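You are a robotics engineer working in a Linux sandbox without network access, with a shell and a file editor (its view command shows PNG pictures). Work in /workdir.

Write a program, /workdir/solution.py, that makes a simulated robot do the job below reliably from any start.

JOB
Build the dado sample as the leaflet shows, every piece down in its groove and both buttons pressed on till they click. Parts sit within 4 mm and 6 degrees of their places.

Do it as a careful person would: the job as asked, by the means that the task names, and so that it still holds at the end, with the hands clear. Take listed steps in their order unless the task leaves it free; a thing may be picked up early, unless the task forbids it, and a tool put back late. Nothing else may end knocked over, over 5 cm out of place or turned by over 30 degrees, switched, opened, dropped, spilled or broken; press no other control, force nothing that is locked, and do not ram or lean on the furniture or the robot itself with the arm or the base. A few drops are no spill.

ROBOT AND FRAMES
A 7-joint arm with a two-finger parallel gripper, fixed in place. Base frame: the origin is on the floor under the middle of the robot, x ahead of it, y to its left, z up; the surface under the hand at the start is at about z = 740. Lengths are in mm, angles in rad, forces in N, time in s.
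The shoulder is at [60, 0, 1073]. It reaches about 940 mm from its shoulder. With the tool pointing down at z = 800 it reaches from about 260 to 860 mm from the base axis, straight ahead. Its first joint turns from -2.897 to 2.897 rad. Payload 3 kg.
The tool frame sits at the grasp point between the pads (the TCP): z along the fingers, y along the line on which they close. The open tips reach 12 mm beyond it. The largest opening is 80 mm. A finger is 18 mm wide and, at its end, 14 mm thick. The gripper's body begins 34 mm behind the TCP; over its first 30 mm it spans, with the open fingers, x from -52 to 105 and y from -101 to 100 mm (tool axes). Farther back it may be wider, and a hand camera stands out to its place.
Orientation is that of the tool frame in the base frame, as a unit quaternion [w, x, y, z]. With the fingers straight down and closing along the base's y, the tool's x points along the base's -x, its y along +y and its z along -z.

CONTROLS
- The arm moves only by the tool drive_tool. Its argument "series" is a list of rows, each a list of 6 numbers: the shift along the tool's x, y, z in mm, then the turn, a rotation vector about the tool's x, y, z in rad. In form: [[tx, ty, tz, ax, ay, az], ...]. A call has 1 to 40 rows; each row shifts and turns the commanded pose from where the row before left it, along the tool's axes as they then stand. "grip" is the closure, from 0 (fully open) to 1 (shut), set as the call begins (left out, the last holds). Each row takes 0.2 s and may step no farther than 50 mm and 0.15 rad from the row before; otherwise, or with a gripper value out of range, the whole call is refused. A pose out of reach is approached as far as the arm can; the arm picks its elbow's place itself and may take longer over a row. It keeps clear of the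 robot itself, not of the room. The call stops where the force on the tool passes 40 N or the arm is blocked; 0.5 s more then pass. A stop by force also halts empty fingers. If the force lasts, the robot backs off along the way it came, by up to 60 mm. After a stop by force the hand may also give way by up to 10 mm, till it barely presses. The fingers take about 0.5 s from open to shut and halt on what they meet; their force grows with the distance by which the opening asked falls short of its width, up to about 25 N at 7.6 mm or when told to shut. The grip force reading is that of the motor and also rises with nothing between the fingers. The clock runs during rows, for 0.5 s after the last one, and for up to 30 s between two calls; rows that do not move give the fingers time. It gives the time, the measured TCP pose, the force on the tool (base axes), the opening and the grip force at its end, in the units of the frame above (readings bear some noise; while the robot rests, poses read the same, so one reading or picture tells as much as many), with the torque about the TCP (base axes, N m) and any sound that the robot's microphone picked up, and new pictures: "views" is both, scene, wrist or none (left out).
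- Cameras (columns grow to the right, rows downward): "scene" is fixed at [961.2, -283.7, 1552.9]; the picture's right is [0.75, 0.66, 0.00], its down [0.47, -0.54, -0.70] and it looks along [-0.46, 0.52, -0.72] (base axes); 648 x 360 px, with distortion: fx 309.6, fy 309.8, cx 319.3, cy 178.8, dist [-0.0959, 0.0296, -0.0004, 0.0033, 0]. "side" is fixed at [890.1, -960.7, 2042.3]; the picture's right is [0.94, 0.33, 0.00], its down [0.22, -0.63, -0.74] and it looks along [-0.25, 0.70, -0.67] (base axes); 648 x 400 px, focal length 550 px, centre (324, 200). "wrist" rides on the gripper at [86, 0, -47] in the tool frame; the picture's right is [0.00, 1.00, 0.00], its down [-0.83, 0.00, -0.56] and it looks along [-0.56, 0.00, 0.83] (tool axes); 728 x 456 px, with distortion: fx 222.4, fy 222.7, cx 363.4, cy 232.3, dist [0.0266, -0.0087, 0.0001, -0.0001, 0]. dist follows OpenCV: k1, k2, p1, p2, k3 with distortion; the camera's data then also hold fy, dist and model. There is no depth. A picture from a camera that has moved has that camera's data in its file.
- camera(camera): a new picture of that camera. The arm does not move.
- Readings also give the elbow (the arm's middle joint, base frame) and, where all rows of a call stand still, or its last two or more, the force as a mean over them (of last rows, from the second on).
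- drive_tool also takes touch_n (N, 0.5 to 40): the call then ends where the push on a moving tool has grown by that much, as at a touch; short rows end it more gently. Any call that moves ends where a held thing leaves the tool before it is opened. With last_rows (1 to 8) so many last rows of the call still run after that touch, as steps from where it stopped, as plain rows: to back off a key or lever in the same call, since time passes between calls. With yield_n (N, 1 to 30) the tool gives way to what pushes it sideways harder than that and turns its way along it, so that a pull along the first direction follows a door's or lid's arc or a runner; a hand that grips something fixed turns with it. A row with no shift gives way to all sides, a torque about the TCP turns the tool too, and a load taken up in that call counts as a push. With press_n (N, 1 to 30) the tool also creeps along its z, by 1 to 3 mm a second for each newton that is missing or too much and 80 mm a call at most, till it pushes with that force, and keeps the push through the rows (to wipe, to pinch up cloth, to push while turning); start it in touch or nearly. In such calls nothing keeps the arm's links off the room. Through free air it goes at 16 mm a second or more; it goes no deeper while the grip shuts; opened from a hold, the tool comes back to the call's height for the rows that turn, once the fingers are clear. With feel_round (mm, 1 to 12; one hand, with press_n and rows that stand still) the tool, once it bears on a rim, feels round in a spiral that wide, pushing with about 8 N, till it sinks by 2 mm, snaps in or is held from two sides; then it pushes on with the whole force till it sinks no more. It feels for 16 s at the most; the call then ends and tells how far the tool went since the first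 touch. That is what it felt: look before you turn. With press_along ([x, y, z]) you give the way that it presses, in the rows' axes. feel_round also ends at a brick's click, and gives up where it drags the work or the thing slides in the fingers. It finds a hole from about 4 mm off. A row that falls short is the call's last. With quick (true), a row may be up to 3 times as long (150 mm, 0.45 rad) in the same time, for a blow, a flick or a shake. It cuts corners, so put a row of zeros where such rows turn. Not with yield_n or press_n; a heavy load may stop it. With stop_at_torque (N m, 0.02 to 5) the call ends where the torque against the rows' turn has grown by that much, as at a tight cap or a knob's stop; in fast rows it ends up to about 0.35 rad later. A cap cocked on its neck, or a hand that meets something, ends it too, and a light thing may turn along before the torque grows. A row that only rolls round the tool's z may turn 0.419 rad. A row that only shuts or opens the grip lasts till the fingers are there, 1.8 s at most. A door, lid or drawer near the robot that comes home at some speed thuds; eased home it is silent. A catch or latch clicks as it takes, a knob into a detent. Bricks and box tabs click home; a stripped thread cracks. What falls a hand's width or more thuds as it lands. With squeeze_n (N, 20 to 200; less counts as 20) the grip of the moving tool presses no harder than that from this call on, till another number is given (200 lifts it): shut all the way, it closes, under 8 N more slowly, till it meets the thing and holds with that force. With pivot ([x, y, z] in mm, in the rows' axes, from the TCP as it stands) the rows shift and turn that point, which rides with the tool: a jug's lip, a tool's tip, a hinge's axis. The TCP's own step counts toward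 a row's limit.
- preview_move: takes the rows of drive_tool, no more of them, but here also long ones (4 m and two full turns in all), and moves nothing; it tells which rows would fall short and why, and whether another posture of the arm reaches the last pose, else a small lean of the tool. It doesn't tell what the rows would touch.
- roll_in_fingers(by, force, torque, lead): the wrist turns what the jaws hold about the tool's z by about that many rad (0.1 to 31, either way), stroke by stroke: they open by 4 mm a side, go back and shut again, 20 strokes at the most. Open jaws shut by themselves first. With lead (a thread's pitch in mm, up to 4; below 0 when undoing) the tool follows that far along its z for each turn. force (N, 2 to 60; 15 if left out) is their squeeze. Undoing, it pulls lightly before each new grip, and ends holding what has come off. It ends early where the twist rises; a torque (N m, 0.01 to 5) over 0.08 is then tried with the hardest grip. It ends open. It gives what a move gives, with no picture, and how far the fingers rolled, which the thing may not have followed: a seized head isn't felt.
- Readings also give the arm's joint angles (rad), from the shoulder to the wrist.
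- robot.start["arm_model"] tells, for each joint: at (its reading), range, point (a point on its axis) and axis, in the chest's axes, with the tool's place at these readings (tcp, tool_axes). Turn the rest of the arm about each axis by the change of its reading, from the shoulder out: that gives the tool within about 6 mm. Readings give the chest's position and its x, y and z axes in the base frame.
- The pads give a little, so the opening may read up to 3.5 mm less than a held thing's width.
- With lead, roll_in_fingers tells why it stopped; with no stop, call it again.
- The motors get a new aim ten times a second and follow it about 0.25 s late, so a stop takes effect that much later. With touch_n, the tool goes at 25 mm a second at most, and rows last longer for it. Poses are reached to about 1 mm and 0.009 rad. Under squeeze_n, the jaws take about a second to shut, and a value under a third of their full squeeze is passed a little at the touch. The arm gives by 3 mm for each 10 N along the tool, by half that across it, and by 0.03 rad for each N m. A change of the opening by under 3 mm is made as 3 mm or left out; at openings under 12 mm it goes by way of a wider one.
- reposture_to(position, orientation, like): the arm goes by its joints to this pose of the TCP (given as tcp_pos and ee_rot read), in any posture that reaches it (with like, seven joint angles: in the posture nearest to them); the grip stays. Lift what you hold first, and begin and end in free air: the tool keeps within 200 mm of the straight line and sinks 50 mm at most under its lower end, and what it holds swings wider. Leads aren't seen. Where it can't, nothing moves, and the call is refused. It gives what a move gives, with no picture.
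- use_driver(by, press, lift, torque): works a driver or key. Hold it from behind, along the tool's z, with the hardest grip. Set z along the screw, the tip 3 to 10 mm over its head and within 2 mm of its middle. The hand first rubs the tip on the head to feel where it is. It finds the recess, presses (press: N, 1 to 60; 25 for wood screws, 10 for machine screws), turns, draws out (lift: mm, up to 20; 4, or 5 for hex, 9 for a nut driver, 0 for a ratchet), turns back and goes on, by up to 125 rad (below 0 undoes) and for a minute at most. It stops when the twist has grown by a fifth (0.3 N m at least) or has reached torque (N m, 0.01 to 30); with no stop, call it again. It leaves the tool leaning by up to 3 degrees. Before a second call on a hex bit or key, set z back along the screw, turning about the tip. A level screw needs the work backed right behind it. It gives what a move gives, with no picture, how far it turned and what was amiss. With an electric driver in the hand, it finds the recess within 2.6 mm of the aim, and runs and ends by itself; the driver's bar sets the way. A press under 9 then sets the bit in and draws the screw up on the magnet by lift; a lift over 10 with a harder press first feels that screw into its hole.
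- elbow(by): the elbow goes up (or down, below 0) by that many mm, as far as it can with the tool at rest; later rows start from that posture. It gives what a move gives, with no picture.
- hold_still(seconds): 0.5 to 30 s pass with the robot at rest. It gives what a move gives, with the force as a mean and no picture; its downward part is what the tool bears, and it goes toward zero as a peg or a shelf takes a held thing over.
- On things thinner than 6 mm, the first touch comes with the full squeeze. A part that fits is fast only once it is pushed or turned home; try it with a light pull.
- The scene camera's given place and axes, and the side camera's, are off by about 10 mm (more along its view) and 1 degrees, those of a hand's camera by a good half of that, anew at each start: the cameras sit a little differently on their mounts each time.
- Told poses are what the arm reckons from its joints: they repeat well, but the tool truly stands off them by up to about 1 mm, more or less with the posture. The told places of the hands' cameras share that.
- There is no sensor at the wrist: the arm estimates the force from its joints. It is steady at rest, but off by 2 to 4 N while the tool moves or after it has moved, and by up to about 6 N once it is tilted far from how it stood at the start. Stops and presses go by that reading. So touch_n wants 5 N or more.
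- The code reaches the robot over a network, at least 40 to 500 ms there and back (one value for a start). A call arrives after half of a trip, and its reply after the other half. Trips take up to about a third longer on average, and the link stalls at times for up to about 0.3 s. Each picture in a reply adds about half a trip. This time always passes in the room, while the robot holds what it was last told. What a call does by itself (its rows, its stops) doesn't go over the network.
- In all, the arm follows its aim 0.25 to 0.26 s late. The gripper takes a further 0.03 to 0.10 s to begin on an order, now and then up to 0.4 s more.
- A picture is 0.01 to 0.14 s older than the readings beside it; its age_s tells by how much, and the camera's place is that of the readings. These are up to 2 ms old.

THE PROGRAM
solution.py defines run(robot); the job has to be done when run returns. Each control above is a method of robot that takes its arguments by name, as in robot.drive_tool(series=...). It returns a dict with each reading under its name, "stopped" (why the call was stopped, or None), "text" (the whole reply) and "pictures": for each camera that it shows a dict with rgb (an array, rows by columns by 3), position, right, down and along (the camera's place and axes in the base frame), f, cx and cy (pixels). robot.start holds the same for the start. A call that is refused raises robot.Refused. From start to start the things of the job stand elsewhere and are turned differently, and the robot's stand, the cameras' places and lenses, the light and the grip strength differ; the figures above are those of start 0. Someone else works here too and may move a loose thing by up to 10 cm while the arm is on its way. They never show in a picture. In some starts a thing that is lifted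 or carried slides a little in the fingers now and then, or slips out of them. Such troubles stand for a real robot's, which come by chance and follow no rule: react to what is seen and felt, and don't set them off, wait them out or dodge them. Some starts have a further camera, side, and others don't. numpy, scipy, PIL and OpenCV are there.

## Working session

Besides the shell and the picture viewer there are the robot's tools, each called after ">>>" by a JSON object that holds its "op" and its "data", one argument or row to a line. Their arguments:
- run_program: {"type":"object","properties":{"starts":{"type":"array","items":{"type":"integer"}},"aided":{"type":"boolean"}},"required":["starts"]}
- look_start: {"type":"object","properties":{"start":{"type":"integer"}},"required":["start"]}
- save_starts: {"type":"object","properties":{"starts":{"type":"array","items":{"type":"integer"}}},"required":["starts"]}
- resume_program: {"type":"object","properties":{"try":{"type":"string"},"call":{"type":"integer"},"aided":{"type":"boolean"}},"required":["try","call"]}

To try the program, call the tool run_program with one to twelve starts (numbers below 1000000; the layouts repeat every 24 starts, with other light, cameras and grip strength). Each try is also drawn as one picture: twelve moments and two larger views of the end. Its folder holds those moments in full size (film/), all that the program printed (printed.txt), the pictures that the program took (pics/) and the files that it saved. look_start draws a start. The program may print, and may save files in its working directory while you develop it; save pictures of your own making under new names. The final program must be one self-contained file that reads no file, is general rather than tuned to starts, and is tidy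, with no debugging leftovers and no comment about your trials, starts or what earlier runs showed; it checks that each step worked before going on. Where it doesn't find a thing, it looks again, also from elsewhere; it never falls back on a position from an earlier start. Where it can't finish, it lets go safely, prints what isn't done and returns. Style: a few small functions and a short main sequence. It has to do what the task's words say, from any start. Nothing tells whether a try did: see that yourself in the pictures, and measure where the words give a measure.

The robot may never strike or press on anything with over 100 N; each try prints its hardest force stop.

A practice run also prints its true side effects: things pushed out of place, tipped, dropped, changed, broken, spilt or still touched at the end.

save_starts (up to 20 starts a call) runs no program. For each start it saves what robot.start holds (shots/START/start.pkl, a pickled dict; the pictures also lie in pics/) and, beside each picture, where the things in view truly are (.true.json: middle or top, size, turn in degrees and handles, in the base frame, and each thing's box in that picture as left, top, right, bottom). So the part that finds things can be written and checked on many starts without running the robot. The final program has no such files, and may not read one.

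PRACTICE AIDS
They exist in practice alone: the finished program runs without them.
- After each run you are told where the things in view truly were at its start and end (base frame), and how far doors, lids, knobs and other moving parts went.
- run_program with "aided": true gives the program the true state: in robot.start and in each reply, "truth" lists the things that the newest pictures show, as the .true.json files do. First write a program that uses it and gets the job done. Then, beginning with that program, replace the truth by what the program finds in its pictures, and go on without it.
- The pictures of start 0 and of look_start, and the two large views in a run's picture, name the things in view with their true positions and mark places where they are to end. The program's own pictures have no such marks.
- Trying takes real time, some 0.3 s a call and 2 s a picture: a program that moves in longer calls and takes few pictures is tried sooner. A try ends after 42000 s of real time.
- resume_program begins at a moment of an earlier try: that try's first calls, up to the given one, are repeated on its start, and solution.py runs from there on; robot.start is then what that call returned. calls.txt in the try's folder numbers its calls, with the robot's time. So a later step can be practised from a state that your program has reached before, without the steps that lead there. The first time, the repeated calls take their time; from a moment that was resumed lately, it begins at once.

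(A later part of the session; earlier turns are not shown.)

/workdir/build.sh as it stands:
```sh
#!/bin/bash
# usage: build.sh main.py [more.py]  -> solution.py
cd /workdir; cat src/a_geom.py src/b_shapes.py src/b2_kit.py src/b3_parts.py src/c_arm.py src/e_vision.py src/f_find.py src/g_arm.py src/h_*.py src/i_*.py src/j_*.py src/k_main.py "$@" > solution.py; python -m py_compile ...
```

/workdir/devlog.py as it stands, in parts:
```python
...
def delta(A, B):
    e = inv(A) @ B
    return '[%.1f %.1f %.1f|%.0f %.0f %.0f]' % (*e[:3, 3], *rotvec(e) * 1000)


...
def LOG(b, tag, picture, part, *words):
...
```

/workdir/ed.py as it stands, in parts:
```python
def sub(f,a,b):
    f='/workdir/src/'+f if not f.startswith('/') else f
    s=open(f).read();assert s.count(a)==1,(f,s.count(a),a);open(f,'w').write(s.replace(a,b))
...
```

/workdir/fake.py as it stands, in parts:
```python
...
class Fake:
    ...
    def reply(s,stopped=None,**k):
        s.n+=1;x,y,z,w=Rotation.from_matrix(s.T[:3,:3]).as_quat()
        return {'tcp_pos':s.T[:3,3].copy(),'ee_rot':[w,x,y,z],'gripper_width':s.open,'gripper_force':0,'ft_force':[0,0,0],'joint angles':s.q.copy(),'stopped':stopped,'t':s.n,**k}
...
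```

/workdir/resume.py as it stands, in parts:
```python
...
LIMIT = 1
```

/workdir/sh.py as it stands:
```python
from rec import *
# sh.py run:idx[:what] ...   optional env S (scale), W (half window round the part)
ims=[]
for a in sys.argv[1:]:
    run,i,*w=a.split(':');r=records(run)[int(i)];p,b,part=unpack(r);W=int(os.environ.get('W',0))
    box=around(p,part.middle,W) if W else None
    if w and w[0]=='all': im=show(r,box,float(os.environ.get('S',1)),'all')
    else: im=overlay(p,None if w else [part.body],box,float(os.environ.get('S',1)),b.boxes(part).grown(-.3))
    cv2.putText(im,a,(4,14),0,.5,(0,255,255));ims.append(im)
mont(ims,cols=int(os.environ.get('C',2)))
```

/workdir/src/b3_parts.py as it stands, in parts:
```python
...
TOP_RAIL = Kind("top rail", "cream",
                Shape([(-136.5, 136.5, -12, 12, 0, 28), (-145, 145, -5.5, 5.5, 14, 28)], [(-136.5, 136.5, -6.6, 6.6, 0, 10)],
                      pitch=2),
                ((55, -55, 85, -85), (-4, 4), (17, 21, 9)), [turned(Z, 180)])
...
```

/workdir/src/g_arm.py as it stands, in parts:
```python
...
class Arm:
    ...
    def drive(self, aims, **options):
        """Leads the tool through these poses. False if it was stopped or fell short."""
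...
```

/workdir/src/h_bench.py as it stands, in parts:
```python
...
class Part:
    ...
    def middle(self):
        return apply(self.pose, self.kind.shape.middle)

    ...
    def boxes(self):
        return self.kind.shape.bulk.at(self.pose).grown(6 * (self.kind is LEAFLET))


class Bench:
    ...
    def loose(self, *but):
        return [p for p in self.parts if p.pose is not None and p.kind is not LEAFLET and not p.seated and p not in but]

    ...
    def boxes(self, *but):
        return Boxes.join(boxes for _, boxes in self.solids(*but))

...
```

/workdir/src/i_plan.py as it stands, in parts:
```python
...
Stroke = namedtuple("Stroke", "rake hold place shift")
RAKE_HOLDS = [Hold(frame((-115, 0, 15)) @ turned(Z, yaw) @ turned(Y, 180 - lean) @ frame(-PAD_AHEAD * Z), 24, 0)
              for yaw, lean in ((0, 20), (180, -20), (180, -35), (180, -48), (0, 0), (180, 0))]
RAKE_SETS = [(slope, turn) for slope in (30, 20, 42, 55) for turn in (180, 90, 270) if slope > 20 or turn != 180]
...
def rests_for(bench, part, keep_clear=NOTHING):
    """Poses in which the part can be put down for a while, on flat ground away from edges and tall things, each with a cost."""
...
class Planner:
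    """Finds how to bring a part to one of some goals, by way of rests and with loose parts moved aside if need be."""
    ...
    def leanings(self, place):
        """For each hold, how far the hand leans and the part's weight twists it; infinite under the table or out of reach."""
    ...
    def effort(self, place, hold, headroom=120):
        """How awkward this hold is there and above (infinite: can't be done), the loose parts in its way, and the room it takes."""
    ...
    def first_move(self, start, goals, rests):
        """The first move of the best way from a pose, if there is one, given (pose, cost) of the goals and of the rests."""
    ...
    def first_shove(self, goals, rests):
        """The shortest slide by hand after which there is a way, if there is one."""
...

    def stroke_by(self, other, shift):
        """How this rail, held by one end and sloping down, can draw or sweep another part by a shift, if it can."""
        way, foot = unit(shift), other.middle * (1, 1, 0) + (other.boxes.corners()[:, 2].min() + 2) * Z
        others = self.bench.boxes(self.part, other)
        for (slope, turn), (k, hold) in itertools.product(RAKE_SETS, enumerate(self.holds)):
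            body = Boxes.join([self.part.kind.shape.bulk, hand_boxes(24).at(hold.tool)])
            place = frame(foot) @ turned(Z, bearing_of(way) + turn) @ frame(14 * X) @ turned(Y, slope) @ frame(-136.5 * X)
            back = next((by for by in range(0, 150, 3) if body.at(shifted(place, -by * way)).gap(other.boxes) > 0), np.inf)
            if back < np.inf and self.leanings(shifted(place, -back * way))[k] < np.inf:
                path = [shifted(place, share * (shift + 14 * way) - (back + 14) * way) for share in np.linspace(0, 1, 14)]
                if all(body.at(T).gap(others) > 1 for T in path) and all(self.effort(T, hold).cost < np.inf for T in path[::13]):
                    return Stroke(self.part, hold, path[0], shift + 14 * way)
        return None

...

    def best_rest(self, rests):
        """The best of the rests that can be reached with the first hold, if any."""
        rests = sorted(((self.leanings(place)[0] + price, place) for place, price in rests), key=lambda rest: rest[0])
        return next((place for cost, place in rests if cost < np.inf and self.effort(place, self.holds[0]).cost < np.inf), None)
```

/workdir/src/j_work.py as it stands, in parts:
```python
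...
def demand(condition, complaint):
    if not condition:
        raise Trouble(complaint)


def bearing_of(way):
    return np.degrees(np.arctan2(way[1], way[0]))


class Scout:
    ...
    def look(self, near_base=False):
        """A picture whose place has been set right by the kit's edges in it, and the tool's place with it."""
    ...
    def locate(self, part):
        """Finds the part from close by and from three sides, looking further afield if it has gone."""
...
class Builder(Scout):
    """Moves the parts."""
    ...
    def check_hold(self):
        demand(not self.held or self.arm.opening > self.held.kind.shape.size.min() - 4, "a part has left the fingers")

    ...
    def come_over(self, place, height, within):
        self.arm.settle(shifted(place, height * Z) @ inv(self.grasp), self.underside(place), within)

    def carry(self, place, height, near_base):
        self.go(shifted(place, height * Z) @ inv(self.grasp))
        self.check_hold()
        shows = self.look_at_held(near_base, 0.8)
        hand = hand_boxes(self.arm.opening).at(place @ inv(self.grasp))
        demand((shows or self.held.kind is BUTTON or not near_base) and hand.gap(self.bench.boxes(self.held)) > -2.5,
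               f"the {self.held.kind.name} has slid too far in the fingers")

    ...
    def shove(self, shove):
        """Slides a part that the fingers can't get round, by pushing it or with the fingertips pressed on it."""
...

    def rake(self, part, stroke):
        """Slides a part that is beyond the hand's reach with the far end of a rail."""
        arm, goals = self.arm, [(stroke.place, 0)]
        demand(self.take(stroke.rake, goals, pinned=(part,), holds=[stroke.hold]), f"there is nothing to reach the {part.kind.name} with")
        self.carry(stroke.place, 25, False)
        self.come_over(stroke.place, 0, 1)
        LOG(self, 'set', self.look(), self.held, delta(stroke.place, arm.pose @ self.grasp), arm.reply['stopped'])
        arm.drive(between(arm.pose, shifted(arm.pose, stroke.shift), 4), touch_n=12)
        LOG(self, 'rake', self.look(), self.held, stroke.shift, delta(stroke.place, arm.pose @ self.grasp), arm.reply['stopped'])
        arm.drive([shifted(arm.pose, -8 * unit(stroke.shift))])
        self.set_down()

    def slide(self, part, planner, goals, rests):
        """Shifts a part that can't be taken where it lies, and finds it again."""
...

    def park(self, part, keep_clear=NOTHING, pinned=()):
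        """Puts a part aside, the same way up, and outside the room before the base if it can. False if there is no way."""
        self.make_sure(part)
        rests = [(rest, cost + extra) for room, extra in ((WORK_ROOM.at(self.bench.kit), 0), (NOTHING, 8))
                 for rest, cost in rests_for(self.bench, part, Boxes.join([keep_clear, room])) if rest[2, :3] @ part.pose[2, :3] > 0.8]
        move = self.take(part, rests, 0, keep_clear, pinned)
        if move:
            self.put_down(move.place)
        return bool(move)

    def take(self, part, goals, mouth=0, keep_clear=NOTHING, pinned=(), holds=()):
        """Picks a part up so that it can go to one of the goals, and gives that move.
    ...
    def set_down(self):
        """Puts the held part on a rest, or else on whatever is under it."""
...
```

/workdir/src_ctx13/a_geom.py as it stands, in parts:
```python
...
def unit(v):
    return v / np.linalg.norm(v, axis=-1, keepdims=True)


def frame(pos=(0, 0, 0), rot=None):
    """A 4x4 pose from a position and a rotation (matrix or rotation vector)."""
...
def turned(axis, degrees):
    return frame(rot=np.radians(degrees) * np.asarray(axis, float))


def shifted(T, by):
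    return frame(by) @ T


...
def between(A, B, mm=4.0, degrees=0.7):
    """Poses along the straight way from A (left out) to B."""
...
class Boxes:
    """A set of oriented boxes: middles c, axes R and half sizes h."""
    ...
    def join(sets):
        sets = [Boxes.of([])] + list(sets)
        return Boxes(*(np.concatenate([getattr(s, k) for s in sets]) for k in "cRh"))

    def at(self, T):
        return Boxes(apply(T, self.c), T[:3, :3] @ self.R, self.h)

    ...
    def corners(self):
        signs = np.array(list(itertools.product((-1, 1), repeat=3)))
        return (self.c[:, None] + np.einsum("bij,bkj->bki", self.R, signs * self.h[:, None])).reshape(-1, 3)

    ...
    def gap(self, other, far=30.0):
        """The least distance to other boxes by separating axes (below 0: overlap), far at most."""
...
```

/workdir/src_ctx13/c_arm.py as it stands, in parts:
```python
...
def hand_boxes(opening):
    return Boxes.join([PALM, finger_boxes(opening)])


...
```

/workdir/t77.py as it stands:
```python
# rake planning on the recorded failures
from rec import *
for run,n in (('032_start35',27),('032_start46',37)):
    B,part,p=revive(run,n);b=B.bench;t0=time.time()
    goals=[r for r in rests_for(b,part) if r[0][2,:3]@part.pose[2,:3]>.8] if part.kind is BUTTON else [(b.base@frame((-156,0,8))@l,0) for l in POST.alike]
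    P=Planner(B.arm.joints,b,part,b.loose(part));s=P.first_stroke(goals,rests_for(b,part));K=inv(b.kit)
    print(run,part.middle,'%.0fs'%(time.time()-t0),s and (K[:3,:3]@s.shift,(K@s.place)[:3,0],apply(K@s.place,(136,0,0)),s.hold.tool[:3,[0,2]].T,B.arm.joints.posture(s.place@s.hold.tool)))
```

```bash
cd /workdir
ls runs | tail -4; cut -c1-175 runs/034_start35/log.txt | grep -v " down \| floor " | head -60; grep "grip" runs/034_start35/calls.log | head -5 | cut -c1-170
```

```text
032_start40
032_start46
032_start47
034_start35
 235  355 #2 locate butto 3.0 @(305,181,-3) tilt 0 yaw -39 moved 0.3
 236  355    plan butto []
 240  355    plan top r lean 48/18 gap -25.2/12.0 at [-117.    0.   17.] w24 @(250,159,70) tilt 30 yaw 22 BLOCKED by bead,bead,skir,shoe
 242  355    plan beadb lean 0/0 gap 9.2/12.0 at [  0.  -0. 111.] w40 @(-412,-116,61) tilt 0 yaw 90
 252  371 #3 hover beadb 0.40 0.40 [-0.1 1.6 -0.2|-0 0 -74]
 258  379    grip beadb [-0.2 0.4 -0.6|4 1 -0] 41.1 44.0
 270  389 #4 held beadb 0.36 [0.4 -0.1 -0.0|1 1 -0] 0.54/0.26/0.36 0.47/0.12/0.32 0.54/0.27/0.35 5.8 [0.5 -0.1 -0.1|1 3 -0] base 0.00 [0.0 0.0 -0.0|-0 0 -0] [-0.2 -0.5 0.2|2 -
 283  399    plan top r lean 48/18 gap -0.5/12.0 at [-117.    0.   17.] w24 @(250,159,70) tilt 30 yaw 22 BLOCKED by bead,skir,shoe
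 284  399    plan beadb lean -0/0 gap 12.0/12.0 at [  0.   0. 111.] w40 @(-508,-220,49) tilt 0 yaw 0
 291  409 #5 hover beadb 0.52 0.52 [0.2 -0.8 -0.4|4 -2 4]
 298  417    grip beadb [-0.1 -0.3 0.3|0 -2 3] 40.6 44.0
 321  432 #6 held beadb 0.42 [-0.2 0.2 -0.3|-0 1 0] 0.58/0.45/0.42 0.51/0.22/0.34 0.50/0.36/0.32 6.6 [-0.1 0.2 0.1|-1 58 0] base 0.00 [-0.0 0.0 0.0|0 -0 -0] [0.2 -0.0 0.1|1 -1
 330  440    plan top r lean 48/18 gap -0.5/12.0 at [-117.    0.   17.] w24 @(250,159,70) tilt 30 yaw 22 BLOCKED by skir,shoe
 332  440    plan skirt lean 0/0 gap 6.4/12.0 at [55.  0. 38.] w12 @(-500,-20,12) tilt 0 yaw 60
 339  451 #7 hover skirt 0.43 0.43 [0.1 0.0 0.1|0 -0 -2]
 345  460    grip skirt [0.9 -0.1 -0.9|2 2 3] 11.4 44.5
 360  470 #8 held skirt 0.36 [0.2 0.1 0.2|1 -0 -1] 0.46/0.34/0.36 0.45/0.35/0.36 0.28/0.11/0.15 2.1 [-4.6 0.0 7.9|0 162 -1] base 0.00 [-0.0 -0.0 -0.0|0 0 -0] [0.1 0.3 0.1|1 -1
 369  479    plan top r lean 48/18 gap 0.0/12.0 at [-117.    0.   17.] w24 @(250,159,70) tilt 30 yaw 22 BLOCKED by shoe
 371  479    plan shoe  lean 0/0 gap 3.5/-13.2 at [52.  0. 18.] w14 @(-452,-292,-2) tilt 0 yaw 0 BLOCKED by plin
 391  508 #11 locate plint 2.9 @(-383,-256,31) tilt 0 yaw 86 moved 0.2
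 395  508    plan plint lean 0/0 gap 12.0/12.0 at [ 0.  0. 55.] w31 @(-404,28,31) tilt 0 yaw 90
 400  517 #12 hover plint 0.57 0.41 [-0.1 0.0 0.0|-0 0 1]
 405  524    grip plint [0.0 -0.9 0.6|-1 0 3] 30.2 43.8
 421  537 #13 held plint 0.40 [-0.0 0.2 -0.3|-1 1 0] 0.57/0.43/0.40 0.41/0.11/0.27 0.57/0.42/0.40 1.4 [-0.3 0.2 -0.1|-1 5 0] base 0.07 [0.0 -0.0 0.0|0 0 0] [-0.2 0.0 -0.1|-0 -
 435  551    plan shoe  lean 0/0 gap 3.5/3.0 at [52.  0. 18.] w14 @(-452,-292,-2) tilt 0 yaw 0
 443  565 #14 hover shoe  0.43 0.43 [-0.1 -0.1 0.1|0 0 -2]
 448  572    grip shoe  [-0.4 -0.3 0.3|1 -2 1] 13.0 43.7
 459  582 #15 held shoe  0.47 [-0.3 0.2 -0.2|-0 3 0] 0.60/0.43/0.47 0.51/0.28/0.38 0.57/0.39/0.44 2.0 [-0.3 0.2 0.4|-0 6 0] base 0.00 [0.0 0.0 0.0|-0 0 -0] [0.0 -0.3 -0.1|1 1 
 467  590    plan top r lean 48/18 gap 2.1/12.0 at [-117.    0.   17.] w24 @(250,159,70) tilt 30 yaw 22
 472  599 #16 hover top r 0.63 0.63 [0.3 0.0 0.0|-0 -0 -0]
 477  606    grip top r [0.0 0.2 -0.5|2 -5 3] 23.9 44.4
 501  624 #17 held top r 0.56 [-0.1 -0.0 -0.2|0 1 -0] 0.61/0.63/0.56 0.50/0.25/0.46 0.54/0.56/0.49 0.6 [0.9 -0.0 -0.7|-0 -17 0] base 0.36 [-0.0 0.0 -0.0|0 0 0] [-0.3 0.1 0.1|-
 506  626 #18 set top r [-0.2 -0.7 -0.9|-1 0 -1] None
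 523  637 #19 rake top r [-151.5   62.8    0. ] [-141.7 -0.5 -82.0|-2 1 -0] None
 546  653 #20 held top r 0.50 [0.4 0.1 -0.1|-0 44 0] 0.54/0.53/0.50 0.42/0.42/0.38 0.36/0.34/0.35 -4.5 [-4.5 0.0 -7.7|-1 27 1] base 0.32 [-0.0 -0.0 -0.0|-0 0 -0] [0.0 -0.0 -0.
 573  683 #23 locate butto 3.2 @(218,145,-3) tilt 0 yaw 52 moved 37.7
 574  683    plan butto lean 27/27 gap 4.4/4.4 at [ 0. -1. 19.] w22 @(132,-228,9) tilt 0 yaw 150
 582  696 #24 hover butto 0.54 0.27 [-0.1 0.1 -0.0|0 0 -43]
 588  706    grip butto [0.2 0.2 -0.3|-2 -0 4] 20.8 44.1
 604  720 #25 held butto 0.09 [0.1 -0.0 0.2|0 0 0] 0.09/0.17/0.09 0.03/0.10/0.05 0.15/0.23/0.14 8.1 [-5.7 0.0 2.5|-0 -27 -0] base 0.00 [-0.0 0.0 0.0|-0 0 0] [-0.1 0.1 -0.2|-1 
 612  727    plan shoe  lean 0/0 gap 3.2/1.5 at [52.  0. 18.] w14 @(-0,-33,34) tilt 0 yaw 0
 618  737 #26 hover shoe  0.56 0.56 [0.1 0.4 0.3|-0 0 0]
 622  744    grip shoe  [-0.6 0.9 -0.0|-1 -2 0] 12.7 44.4
 635  754 #27 held shoe  0.41 [0.0 0.2 0.0|-0 9 1] 0.46/0.38/0.41 0.44/0.30/0.37 0.48/0.39/0.42 2.5 [-0.0 0.2 0.3|-0 11 1] base 0.32 [-0.4 0.3 0.0|0 -0 -1] [-0.5 -0.1 -0.2|-1 
 645  762 #28 held shoe  0.45 [0.0 0.1 0.0|0 -4 0] 0.48/0.40/0.45 0.37/0.23/0.34 0.46/0.36/0.43 1.6 [-0.0 0.1 -0.4|-0 -14 1] base 0.30 [-0.4 -0.1 0.0|0 -0 -1] [-0.6 0.2 -0.2|1
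 645  762    peck shoe  5 [0. 0.] [-0.2 -0.0 7.6|-1 3 -1] -> [0.1 0.0 -0.6|-1 0 -1] -0.5 True
 655  774 #29 after shoe  0 0.54 [0.4 0.5 0.6|-1 -4 -4] 0.54 0.22 0.20 0.42 0.19 0.38 base 0.42 [-0.1 -0.1 -0.0|0 0 0]
RESULT done
194 338.5 drive 1 [ 0. -0.  0.] {'grip': 0.0} q 0.28 0.95 0.02 0.90 -0.04 1.19 0.14 at [833.4, 224.1, 968.8] F [-0.8, -0.7, 2.6] w 79.6 
214 373.0 drive 1 [0. 0. 0.] {'grip': 0.345} q -0.01 0.37 0.01 2.02 -0.01 0.75 -0.77 at [661.5, 2.7, 907.0] F [1.1, -0.1, 3.6] w 52.5 
217 379.0 drive 1 [-0.  0.  0.] {'grip': 1.0} q 0.01 0.45 0.00 2.03 -0.01 0.66 -0.70 at [662.2, 4.6, 863.5] F [0.8, -0.3, 3.9] w 41.1 
227 397.6 drive 1 [-0.  0. -0.] {'grip': 0.22999999999999998} q 1.25 0.38 -0.01 2.15 0.01 0.62 -1.11 at [242.6, 541.5, 863.4] F [0.6, 0.1, 1.9] w 61.9 
234 410.6 drive 1 [-0.  0.  0.] {'grip': 0.245} q -0.07 0.51 -0.01 1.79 0.01 0.84 0.18 at [713.5, -52.4, 908.1] F [0.5, -0.8, 0.4] w 61.9 
```

View /workdir/runs/034_start35/film.png

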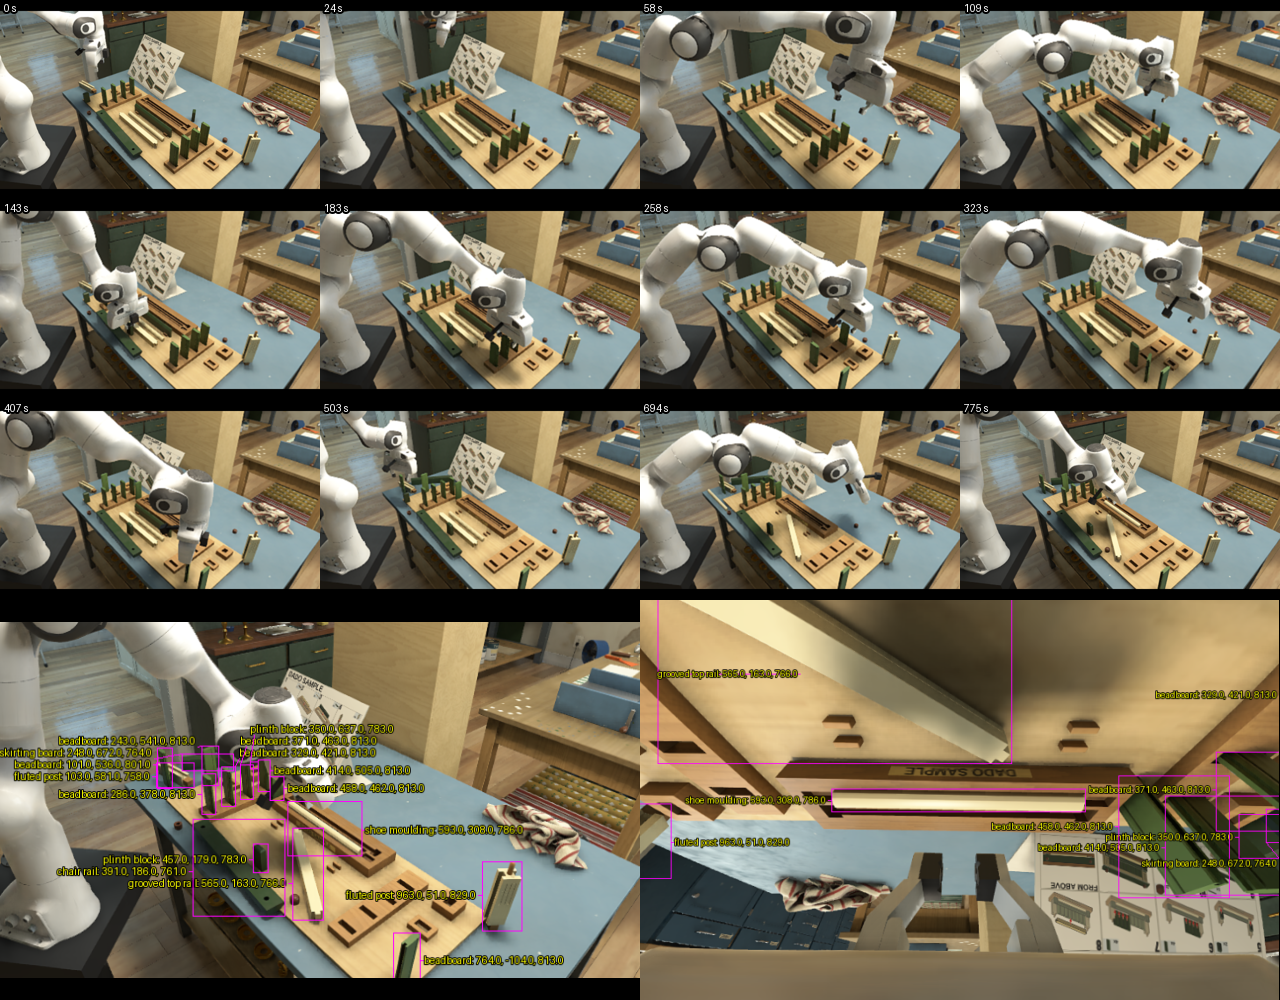

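```bash
cd /workdir && export OMP_NUM_THREADS=1 && python - <<'E'
s=open('src/i_plan.py').read()
a,b=s.index('    def stroke_by(self, other, shift):'),s.index('    def best_rest(self, rests):')
s=s[:a]+'''    def stroke_by(self, shift, rail, hold):
        """How a rail in this hold, sloping down, can draw or sweep the part by a shift, if it can."""
        part, way, raker = self.part, unit(shift), Planner(self.joints, self.bench, rail, holds=[hold])
        foot = part.middle * (1, 1, 0) + (part.boxes.corners()[:, 2].min() + 2) * Z
        body, others = Boxes.join([rail.kind.shape.bulk, hand_boxes(hold.width).at(hold.tool)]), self.bench.boxes(part, rail)
        for slope, turn in RAKE_SETS:
            place = frame(foot) @ turned(Z, bearing_of(way) + turn) @ frame(14 * X) @ turned(Y, slope) @ frame(-136.5 * X)
            back = next((by for by in range(0, 150, 3) if body.at(shifted(place, -by * way)).gap(part.boxes) > 0), None)
            if back is not None and raker.leanings(shifted(place, -back * way))[0] < np.inf:
                path = [shifted(place, step - back * way) for step in np.linspace(-14 * way, shift, 14)]
                if all(body.at(T).gap(others) > 1 for T in path) and max(raker.effort(T, hold).cost for T in (path[0], path[-1])) < np.inf:
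                    return Stroke(rail, hold, path[0], shift + 14 * way)
        return None

    def first_stroke(self, goals, rests):
        """A stroke with the top rail after which there is a way, or else one that brings the part nearer, if there is one."""
        part, options, nearer = self.part, [], []
        for rail, hold in itertools.product([other for other in self.movable if other.kind is TOP_RAIL], RAKE_HOLDS):
            taker = Planner(self.joints, self.bench, rail, self.bench.loose(rail, part), holds=[hold])
            options.append((min(taker.leanings(rail.pose @ like)[0] + taker.effort(rail.pose @ like, hold).cost for like in TOP_RAIL.alike), rail, hold))
        slides = sorted(self.slides((30, 60, 100, 150), bearing_of(self.bench.kit[:3, 0]) + np.arange(0, 360, 22.5)),
                        key=lambda slide: np.linalg.norm((part.middle + slide[0])[:2]))
        for (cost, rail, hold), (shift, end) in itertools.product(sorted(options, key=lambda option: option[0]), slides):
            stroke = cost < np.inf and self.stroke_by(shift, rail, hold)
            if stroke and self.first_move(end, goals, rests):
                return stroke
            if stroke and unit(part.middle[:2]) @ shift[:2] < -20:
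                nearer.append(stroke)
        return next(iter(nearer), None)

'''+s[b:]
open('src/i_plan.py','w').write(s)
E
python t77.py; sed -n 40,80p t48.py; cat t46.py | head -30
```

```text
032_start35 [958.85 244.49 748.95] 9s (array([-164.  ,    0.  ,    0.05]), array([-0.  ,  0.94, -0.34]), array([348.39, 194.6 ,  -9.86]), array([[-0.94,  0.  , -0.34],
       [ 0.34,  0.  , -0.94]]), array([ 0.08,  1.03,  0.  ,  1.03, -0.  ,  1.07, -0.71]))
032_start46 [917.43 270.58 755.16] 14s (array([-16.84, -40.65,  -0.02]), array([ 0.33,  0.8 , -0.5 ]), array([241.81, 201.36,  -9.67]), array([[ 0.82, -0.  ,  0.57],
       [ 0.57, -0.  , -0.82]]), array([ 0.29,  0.9 ,  0.  ,  1.2 ,  0.01,  0.95, -3.25]))
    how=moved if seed%3==0 else dropped
    T=how(b,p,rng,p.middle)
    if T is None: continue
    p.pose=kind.unrolled(T);D=Dry(b,J);t0=time.time();desc='%s %s %s up %s r %.0f'%(how.__name__[:2],kind.name[:5],apply(inv(K),p.middle).round(),T[2,:3].round(1),np.linalg.norm((p.middle-J.points[1])[:2]))
    try:
        if kind is BUTTON: D.stand_up(p)
        D.bring(p,[(goal@l,0) for l in kind.alike],mouths)
    except Trouble as e: D.out.append(str(e))
    print(seed,'s%d n%d'%(s,n),desc,'|'.join(D.out),round(time.time()-t0),flush=True)
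from t8 import *
from collections import Counter
def why(pl,place,limit=400):
    """feasible holds at a place"""
    c=pl.leanings(place);idx=np.flatnonzero(np.isfinite(c));out=Counter();ok=[]
    for k in idx[np.argsort(c[idx])][:limit]:
        h=pl.holds[k];e=pl.effort(place,h);T=place@h.tool
        lean=round(np.degrees(np.arccos(np.clip(-T[2,2],-1,1)))*np.sign(T[2,0]+1e-3))
        if e is OUT_OF_REACH: out['reach']+=1
        elif e.cost==np.inf: out['hit']+=1
        else: ok.append(k);out['w%.0f l%d%s'%(h.width,lean,'B'*len(e.blockers))]+=1
    return ok,dict(out)
def stage(s,upto):
    P,K,b=world(s);J=Kinematics(survey(s)[0])
    for kind,g,m in STEPS[:upto]:
        c=[p for p in b.loose() if p.kind is kind];p=min(c,key=lambda p:np.linalg.norm(p.middle-apply(K,g)));p.pose,p.seated=K@frame(g),True
    return K,b,J
if __name__=='__main__':
  for s,upto,name in [(6,15,'chair'),(20,15,'chair'),(9,0,'plinth'),(17,0,'button'),(13,16,'button'),(11,0,'button')]:
    K,b,J=stage(s,upto)
    print('==',s,'shoulder',apply(inv(K),J.points[1]).round())
    for p in b.loose():
        if not p.kind.name.startswith(name): continue
        pl=Planner(J,b,p,b.loose(p));T=inv(K)@p.pose
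        print(apply(inv(K),p.middle).round(),'up',T[:3,2].round(1),'x',T[:3,0].round(2),'r',np.linalg.norm(p.middle[:2]).round())
        for like in p.kind.alike[::1 if len(p.kind.alike)<3 else 3]: print('   at',why(pl,p.pose@like)[1])
        if name=='chair': print('   goal',why(pl,K@frame(STEPS[15][1]))[1])
```

```bash
cd /workdir && python mkres.py 032_start46 37; echo "LIMIT = 1" >> resume.py; ./build.sh devlog.py resume.py tmain.py; grep -c . runs/032_start46/calls.txt
```

```text
resume_program try 032_start46 call 235 seated 2
407
```

>>> {"op": "resume_program", "data": {
  "try": "032_start46",
  "call": 235
}}

```text
start 46: the program ran to its end; ended at 454 s after 40 calls; force stops 0; side effects: none; picture: runs/035_start46/film.png
truly, at the start (base frame, mm): beadboard middle [357.0, 378.0, 813.0], turned -45.0 degrees; beadboard middle [400.0, 421.0, 813.0], turned -45.0 degrees; beadboard middle [442.0, 463.0, 813.0], turned -45.0 degrees; beadboard middle [484.0, 505.0, 813.0], turned -45.0 degrees; fluted post middle [245.0, 416.0, 841.0], turned -19.0 degrees; plinth block middle [272.0, 462.0, 783.0], turned 124.0 degrees; beadboard middle [732.0, 3.0, 813.0], turned -45.0 degrees; beadboard middle [774.0, 46.0, 813.0], turned -45.0 degrees; beadboard middle [817.0, 88.0, 813.0], turned -45.0 degrees; beadboard middle [859.0, 131.0, 813.0], turned -45.0 degrees; fluted post middle [808.0, 327.0, 829.0], turned -62.0 degrees; plinth block middle [883.0, -118.0, 771.0], turned 166.0 degrees; skirting board middle [621.0, 267.0, 776.0], turned -45.0 degrees; shoe moulding middle [590.0, 236.0, 761.0], turned -45.0 degrees; grooved top rail middle [556.0, 202.0, 766.0], turned -45.0 degrees; chair rail middle [514.0, 160.0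, 761.0], turned -45.0 degrees
truly, at the end (base frame, mm): beadboard middle [357.0, 378.0, 813.0], turned -45.0 degrees; beadboard middle [400.0, 421.0, 813.0], turned -45.0 degrees; beadboard middle [442.0, 463.0, 813.0], turned -45.0 degrees; beadboard middle [484.0, 505.0, 813.0], turned -45.0 degrees; fluted post middle [576.0, 442.0, 849.0], turned -45.0 degrees; plinth block middle [272.0, 462.0, 783.0], turned 124.0 degrees; beadboard middle [732.0, 3.0, 813.0], turned -45.0 degrees; beadboard middle [774.0, 46.0, 813.0], turned -45.0 degrees; beadboard middle [817.0, 88.0, 813.0], turned -45.0 degrees; beadboard middle [859.0, 131.0, 813.0], turned -45.0 degrees; fluted post middle [918.0, 270.0, 755.0], turned -136.0 degrees; plinth block middle [883.0, -118.0, 771.0], turned 166.0 degrees; skirting board middle [674.0, 321.0, 796.0], turned -45.0 degrees; shoe moulding middle [663.0, 308.0, 786.0], turned -45.0 degrees; grooved top rail middle [556.0, 202.0, 766.0], turned -45.0 degrees; chair rail middle [514.0, 160.0, 761.0], turned -45.0 degrees
RESULT done
```

```bash
cd /workdir && echo "LIMIT = 2" >> resume.py; ./build.sh devlog.py resume.py tmain.py; tail -2 resume.py
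```

```text
LIMIT = 1
LIMIT = 2
```

>>> {"op": "resume_program", "data": {
  "try": "032_start46",
  "call": 235
}}

```text
start 46: the program crashed; ended at 979 s after 302 calls; force stops 0; side effects: none; picture: runs/036_start46/film.png
truly, at the start (base frame, mm): beadboard middle [357.0, 378.0, 813.0], turned -45.0 degrees; beadboard middle [400.0, 421.0, 813.0], turned -45.0 degrees; beadboard middle [442.0, 463.0, 813.0], turned -45.0 degrees; beadboard middle [484.0, 505.0, 813.0], turned -45.0 degrees; fluted post middle [245.0, 416.0, 841.0], turned -19.0 degrees; plinth block middle [272.0, 462.0, 783.0], turned 124.0 degrees; beadboard middle [732.0, 3.0, 813.0], turned -45.0 degrees; beadboard middle [774.0, 46.0, 813.0], turned -45.0 degrees; beadboard middle [817.0, 88.0, 813.0], turned -45.0 degrees; beadboard middle [859.0, 131.0, 813.0], turned -45.0 degrees; fluted post middle [808.0, 327.0, 829.0], turned -62.0 degrees; plinth block middle [883.0, -118.0, 771.0], turned 166.0 degrees; skirting board middle [621.0, 267.0, 776.0], turned -45.0 degrees; shoe moulding middle [590.0, 236.0, 761.0], turned -45.0 degrees; grooved top rail middle [556.0, 202.0, 766.0], turned -45.0 degrees; chair rail middle [514.0, 160.0, 761.0], turned -45.0 degrees
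truly, at the end (base frame, mm): beadboard middle [357.0, 378.0, 813.0], turned -45.0 degrees; beadboard middle [400.0, 421.0, 813.0], turned -45.0 degrees; beadboard middle [442.0, 463.0, 813.0], turned -45.0 degrees; beadboard middle [484.0, 505.0, 813.0], turned -45.0 degrees; fluted post middle [576.0, 442.0, 849.0], turned -45.0 degrees; plinth block middle [272.0, 462.0, 783.0], turned 124.0 degrees; beadboard middle [274.0, 603.0, 801.0], turned 45.0 degrees; beadboard middle [331.0, 537.0, 813.0], turned 75.0 degrees; beadboard middle [817.0, 88.0, 813.0], turned -45.0 degrees; beadboard middle [859.0, 131.0, 813.0], turned -45.0 degrees; fluted post middle [918.0, 270.0, 755.0], turned -136.0 degrees; plinth block middle [883.0, -118.0, 771.0], turned 166.0 degrees; skirting board middle [674.0, 321.0, 796.0], turned -45.0 degrees; shoe moulding middle [663.0, 308.0, 786.0], turned -45.0 degrees; grooved top rail middle [556.0, 202.0, 766.0], turned -45.0 degrees; chair rail middle [514.0, 160.0, 761.0], turned -45.0 degrees
Trying again: there is nothing to reach the post with
Trying again: there is nothing to reach the post with
Trying again: there is nothing to reach the post with
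Trying again: there is nothing to reach the post with
Trying again: there is nothing to reach the post with
Trying again: there is nothing to reach the post with
Trying again: there is nothing to reach the post with
Trying again: there is nothing to reach the post with
Trying again: there is nothing to reach the post with
Traceback (most recent call last):
  File "solution.py", line 1988, in run
    builder.fit(*step)
    ~~~~~~~~~~~^^^^^^^
  File "solution.py", line 1865, in fit
    raise Trouble(f"the {kind.name} can't be fitted")
<run_path>.Trouble: the post can't be fitted
```

```bash
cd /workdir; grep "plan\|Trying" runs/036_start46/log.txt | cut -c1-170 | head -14
```

```text
   2  389    plan post lean 0/0 gap 12.0/12.0 at [ -0.   0. 147.] w30 @(-156,0,97) tilt 0 yaw 0
  60  453    plan post []
  72  470    plan post []
  88  470    plan top r lean 35/5 gap 0.0/12.0 at [-117.    0.   17.] w24 @(199,99,70) tilt 30 yaw 67 BLOCKED by bead,bead,chai
  90  470    plan beadb lean 0/0 gap 12.0/12.0 at [  0.  -0. 111.] w40 @(-484,-100,49) tilt 0 yaw 90
 139  529    plan top r lean 35/5 gap 0.0/12.0 at [-117.    0.   17.] w24 @(199,99,70) tilt 30 yaw 67 BLOCKED by bead,chai
 140  529    plan beadb lean 0/0 gap 12.0/12.0 at [  0.  -0. 111.] w40 @(-396,-108,61) tilt 0 yaw 120
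 181  568    plan top r lean 35/5 gap 0.2/12.0 at [-117.    0.   17.] w24 @(199,99,70) tilt 30 yaw 67 BLOCKED by chai
 198  593    plan chair []
 199  593    plan top r []
Trying again: there is nothing to reach the post with
 221  623    plan post []
 237  623    plan top r lean 35/5 gap -0.1/12.0 at [-117.    0.   17.] w24 @(199,99,70) tilt 30 yaw 67 BLOCKED by chai
 238  623    plan chair []
```

```bash
cd /workdir && export OMP_NUM_THREADS=1 && python - <<'E'
from ed import *
sub('i_plan.py','frame((-115, 0, 15))','frame((-115, 0, 19.5))')
s=open('src/i_plan.py').read()
a,b=s.index('    def first_stroke(self, goals, rests):'),s.index('    def best_rest(self, rests):')
s=s[:a]+'''    def strokes(self, goals, rests):
        """Strokes with the top rail, in easy holds first: those after which there is a way, then those that bring the part nearer."""
        part, options, nearer = self.part, [], []
        for rail, hold in itertools.product([other for other in self.movable if other.kind is TOP_RAIL], RAKE_HOLDS):
            taker = Planner(self.joints, self.bench, rail, self.bench.loose(rail, part), holds=[hold])
            cost = min(taker.leanings(rail.pose @ like)[0] + taker.effort(rail.pose @ like, hold).cost for like in TOP_RAIL.alike)
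            options += [(cost, rail, hold)] * bool(cost < np.inf)
        slides = sorted(self.slides((30, 60, 100, 150), bearing_of(self.bench.kit[:3, 0]) + np.arange(0, 360, 22.5)),
                        key=lambda slide: np.linalg.norm((part.middle + slide[0])[:2]))
        for _, rail, hold in sorted(options, key=lambda option: option[0]):
            strokes = [(stroke, end) for shift, end in slides for stroke in [self.stroke_by(shift, rail, hold)] if stroke]
            yield from itertools.islice((stroke for stroke, end in strokes if self.first_move(end, goals, rests)), 1)
            nearer += [stroke for stroke, _ in strokes[:1] if unit(part.middle[:2]) @ stroke.shift[:2] < -30]
        yield from nearer

'''+s[b:]
open('src/i_plan.py','w').write(s)
s=open('src/j_work.py').read()
a,b=s.index('    def rake(self, part, stroke):'),s.index('    def park(self, part,')
s=s[:a]+'''    def rake(self, stroke):
        """Slides a part that is beyond the hand's reach with the far end of the held rail, and puts the rail down."""
        arm = self.arm
        self.carry(stroke.place, 25, False)
        self.come_over(stroke.place, 0, 1)
        LOG(self, 'set', self.look(), self.held, delta(stroke.place, arm.pose @ self.grasp), arm.reply['stopped'])
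        arm.drive(between(arm.pose, shifted(arm.pose, stroke.shift), 4), touch_n=12)
        LOG(self, 'rake', self.look(), self.held, stroke.shift, delta(stroke.place, arm.pose @ self.grasp), arm.reply['stopped'])
        arm.drive([shifted(arm.pose, -8 * unit(stroke.shift))])
        self.check_hold()
        self.set_down()

    def slide(self, part, planner, goals, rests):
        """Shifts a part that can't be taken where it lies, and finds it again."""
        slide = planner.first_shove(goals, rests) or next((
            stroke for stroke in planner.strokes(goals, rests)
            if self.take(stroke.rake, [(stroke.place, 0)], pinned=(part,), holds=[stroke.hold])), None)
        demand(slide, f"there is no way to take the {part.kind.name}")
        if self.held:
            self.rake(slide)
        else:
            self.shove(slide)
        part.pose = shifted(part.pose, 0.8 * slide.shift)
        self.locate(part)

'''+s[b:]
open('src/j_work.py','w').write(s)
s=open('t77.py').read().replace('s=P.first_stroke(goals,rests_for(b,part))','s=next(P.strokes(goals,rests_for(b,part)),None)')
open('t77.py','w').write(s)
E
python t77.py;  ./build.sh devlog.py resume.py tmain.py
```

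```text
032_start35 [958.85 244.49 748.95] 9s (array([-164.  ,    0.  ,    0.05]), array([-0.  ,  0.94, -0.34]), array([348.39, 194.6 ,  -9.86]), array([[-0.94,  0.  , -0.34],
       [ 0.34,  0.  , -0.94]]), array([ 0.08,  1.03,  0.  ,  1.02, -0.  ,  1.08, -0.71]))
032_start46 [917.43 270.58 755.16] 12s (array([-16.84, -40.65,  -0.02]), array([ 0.33,  0.8 , -0.5 ]), array([241.81, 201.36,  -9.67]), array([[ 0.82, -0.  ,  0.57],
       [ 0.57, -0.  , -0.82]]), array([ 0.29,  0.9 ,  0.  ,  1.19,  0.01,  0.97, -3.25]))
```

>>> {"op": "resume_program", "data": {
  "try": "032_start46",
  "call": 235
}}

```text
start 46: the program crashed; ended at 1225 s after 471 calls; force stops 0; side effects: none; picture: runs/037_start46/film.png
truly, at the start (base frame, mm): beadboard middle [357.0, 378.0, 813.0], turned -45.0 degrees; beadboard middle [400.0, 421.0, 813.0], turned -45.0 degrees; beadboard middle [442.0, 463.0, 813.0], turned -45.0 degrees; beadboard middle [484.0, 505.0, 813.0], turned -45.0 degrees; fluted post middle [245.0, 416.0, 841.0], turned -19.0 degrees; plinth block middle [272.0, 462.0, 783.0], turned 124.0 degrees; beadboard middle [732.0, 3.0, 813.0], turned -45.0 degrees; beadboard middle [774.0, 46.0, 813.0], turned -45.0 degrees; beadboard middle [817.0, 88.0, 813.0], turned -45.0 degrees; beadboard middle [859.0, 131.0, 813.0], turned -45.0 degrees; fluted post middle [808.0, 327.0, 829.0], turned -62.0 degrees; plinth block middle [883.0, -118.0, 771.0], turned 166.0 degrees; skirting board middle [621.0, 267.0, 776.0], turned -45.0 degrees; shoe moulding middle [590.0, 236.0, 761.0], turned -45.0 degrees; grooved top rail middle [556.0, 202.0, 766.0], turned -45.0 degrees; chair rail middle [514.0, 160.0, 761.0], turned -45.0 degrees
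truly, at the end (base frame, mm): beadboard middle [357.0, 378.0, 813.0], turned -45.0 degrees; beadboard middle [400.0, 421.0, 813.0], turned -45.0 degrees; beadboard middle [442.0, 463.0, 813.0], turned -45.0 degrees; beadboard middle [484.0, 505.0, 813.0], turned -45.0 degrees; fluted post middle [576.0, 443.0, 849.0], turned 135.0 degrees; plinth block middle [272.0, 462.0, 783.0], turned 124.0 degrees; beadboard middle [732.0, 3.0, 813.0], turned -45.0 degrees; beadboard middle [774.0, 46.0, 813.0], turned -45.0 degrees; beadboard middle [817.0, 88.0, 813.0], turned -45.0 degrees; beadboard middle [859.0, 131.0, 813.0], turned -45.0 degrees; fluted post middle [898.0, 262.0, 755.0], turned -143.0 degrees; plinth block middle [883.0, -118.0, 771.0], turned 166.0 degrees; skirting board middle [674.0, 321.0, 796.0], turned -45.0 degrees; shoe moulding middle [663.0, 308.0, 786.0], turned -45.0 degrees; grooved top rail middle [273.0, 604.0, 754.0], turned -135.0 degrees; chair rail middle [514.0, 160.0, 761.0], turned -45.0 degrees
Trying again: the post doesn't come up
Trying again: there is no way to take the post
Trying again: there is no way to take the post
Trying again: there is no way to take the post
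Trying again: there is no way to take the post
Trying again: there is no way to take the post
Trying again: there is no way to take the post
Trying again: there is no way to take the post
Trying again: there is no way to take the post
Trying again: there is no way to take the post
Traceback (most recent call last):
  File "solution.py", line 1988, in run
    builder.fit(*step)
    ~~~~~~~~~~~^^^^^^^
  File "solution.py", line 1865, in fit
    raise Trouble(f"the {kind.name} can't be fitted")
<run_path>.Trouble: the post can't be fitted
```

```bash
cd /workdir && grep -v "base \| down \| peck" runs/037_start46/log.txt | cut -c1-150 | sed -n 14,32p; N=$(grep " rake " runs/037_start46/log.txt | head -1 | grep -o '#[0-9]*' | tr -d '#'); S=0.85 C=2 python sh.py 037_start46:$((N-1)):all 037_start46:$N:all 037_start46:$((N+3)):all 037_start46:$((N+4)):none
```

```text
 135  561    grip post [0.2 0.3 0.3|-4 2 -1] 36.0 36.3
 152  578    floor post [-0.0 0.3 0.0|-1 -0 6] True
 156  581    plan post lean -0/0 gap 12.0/12.0 at [  0.   0. 147.] w36 @(-156,0,97) tilt 0 yaw -0
 159  587 #13 hover post 0.54 0.54 [0.2 0.9 -0.0|2 1 -2]
 164  596    grip post [-0.0 -0.3 0.3|2 -1 4] 35.7 36.4
 229  655    plan post []
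 243  678 #19 locate post 3.7 @(208,120,3) tilt 90 yaw 89 moved 0.2
 244  678    plan post []
 255  678    plan top r lean 35/5 gap 6.3/12.0 at [-117.    0.   22.] w24 @(199,99,70) tilt 30 yaw 67
 265  704 #20 hover top r 0.63 0.63 [0.3 -0.2 0.4|-1 -2 0]
 269  713    grip top r [-0.7 0.4 0.5|3 -2 -6] 24.0 35.9
 288  732 #22 set top r [0.4 0.4 -0.1|-1 -0 3] None
 293  736 #23 rake top r [-40.6 -16.9   0. ] [-37.8 0.3 -20.9|1 -3 4] None
 316  757    floor top r [-0.0 0.5 0.1|3 -3 -0] True
 334  782 #27 locate post 3.4 @(205,110,3) tilt 90 yaw 85 moved 24.2
 334  782    plan post []
 344  782    plan top r lean 35/5 gap 6.5/12.0 at [-117.    0.   22.] w24 @(195,100,70) tilt 30 yaw 45
 356  809 #28 hover top r 0.61 0.61 [-0.3 0.1 -0.0|-4 3 -0]
 360  816    grip top r [0.0 -0.6 0.2|-5 3 1] 24.0 36.5
```

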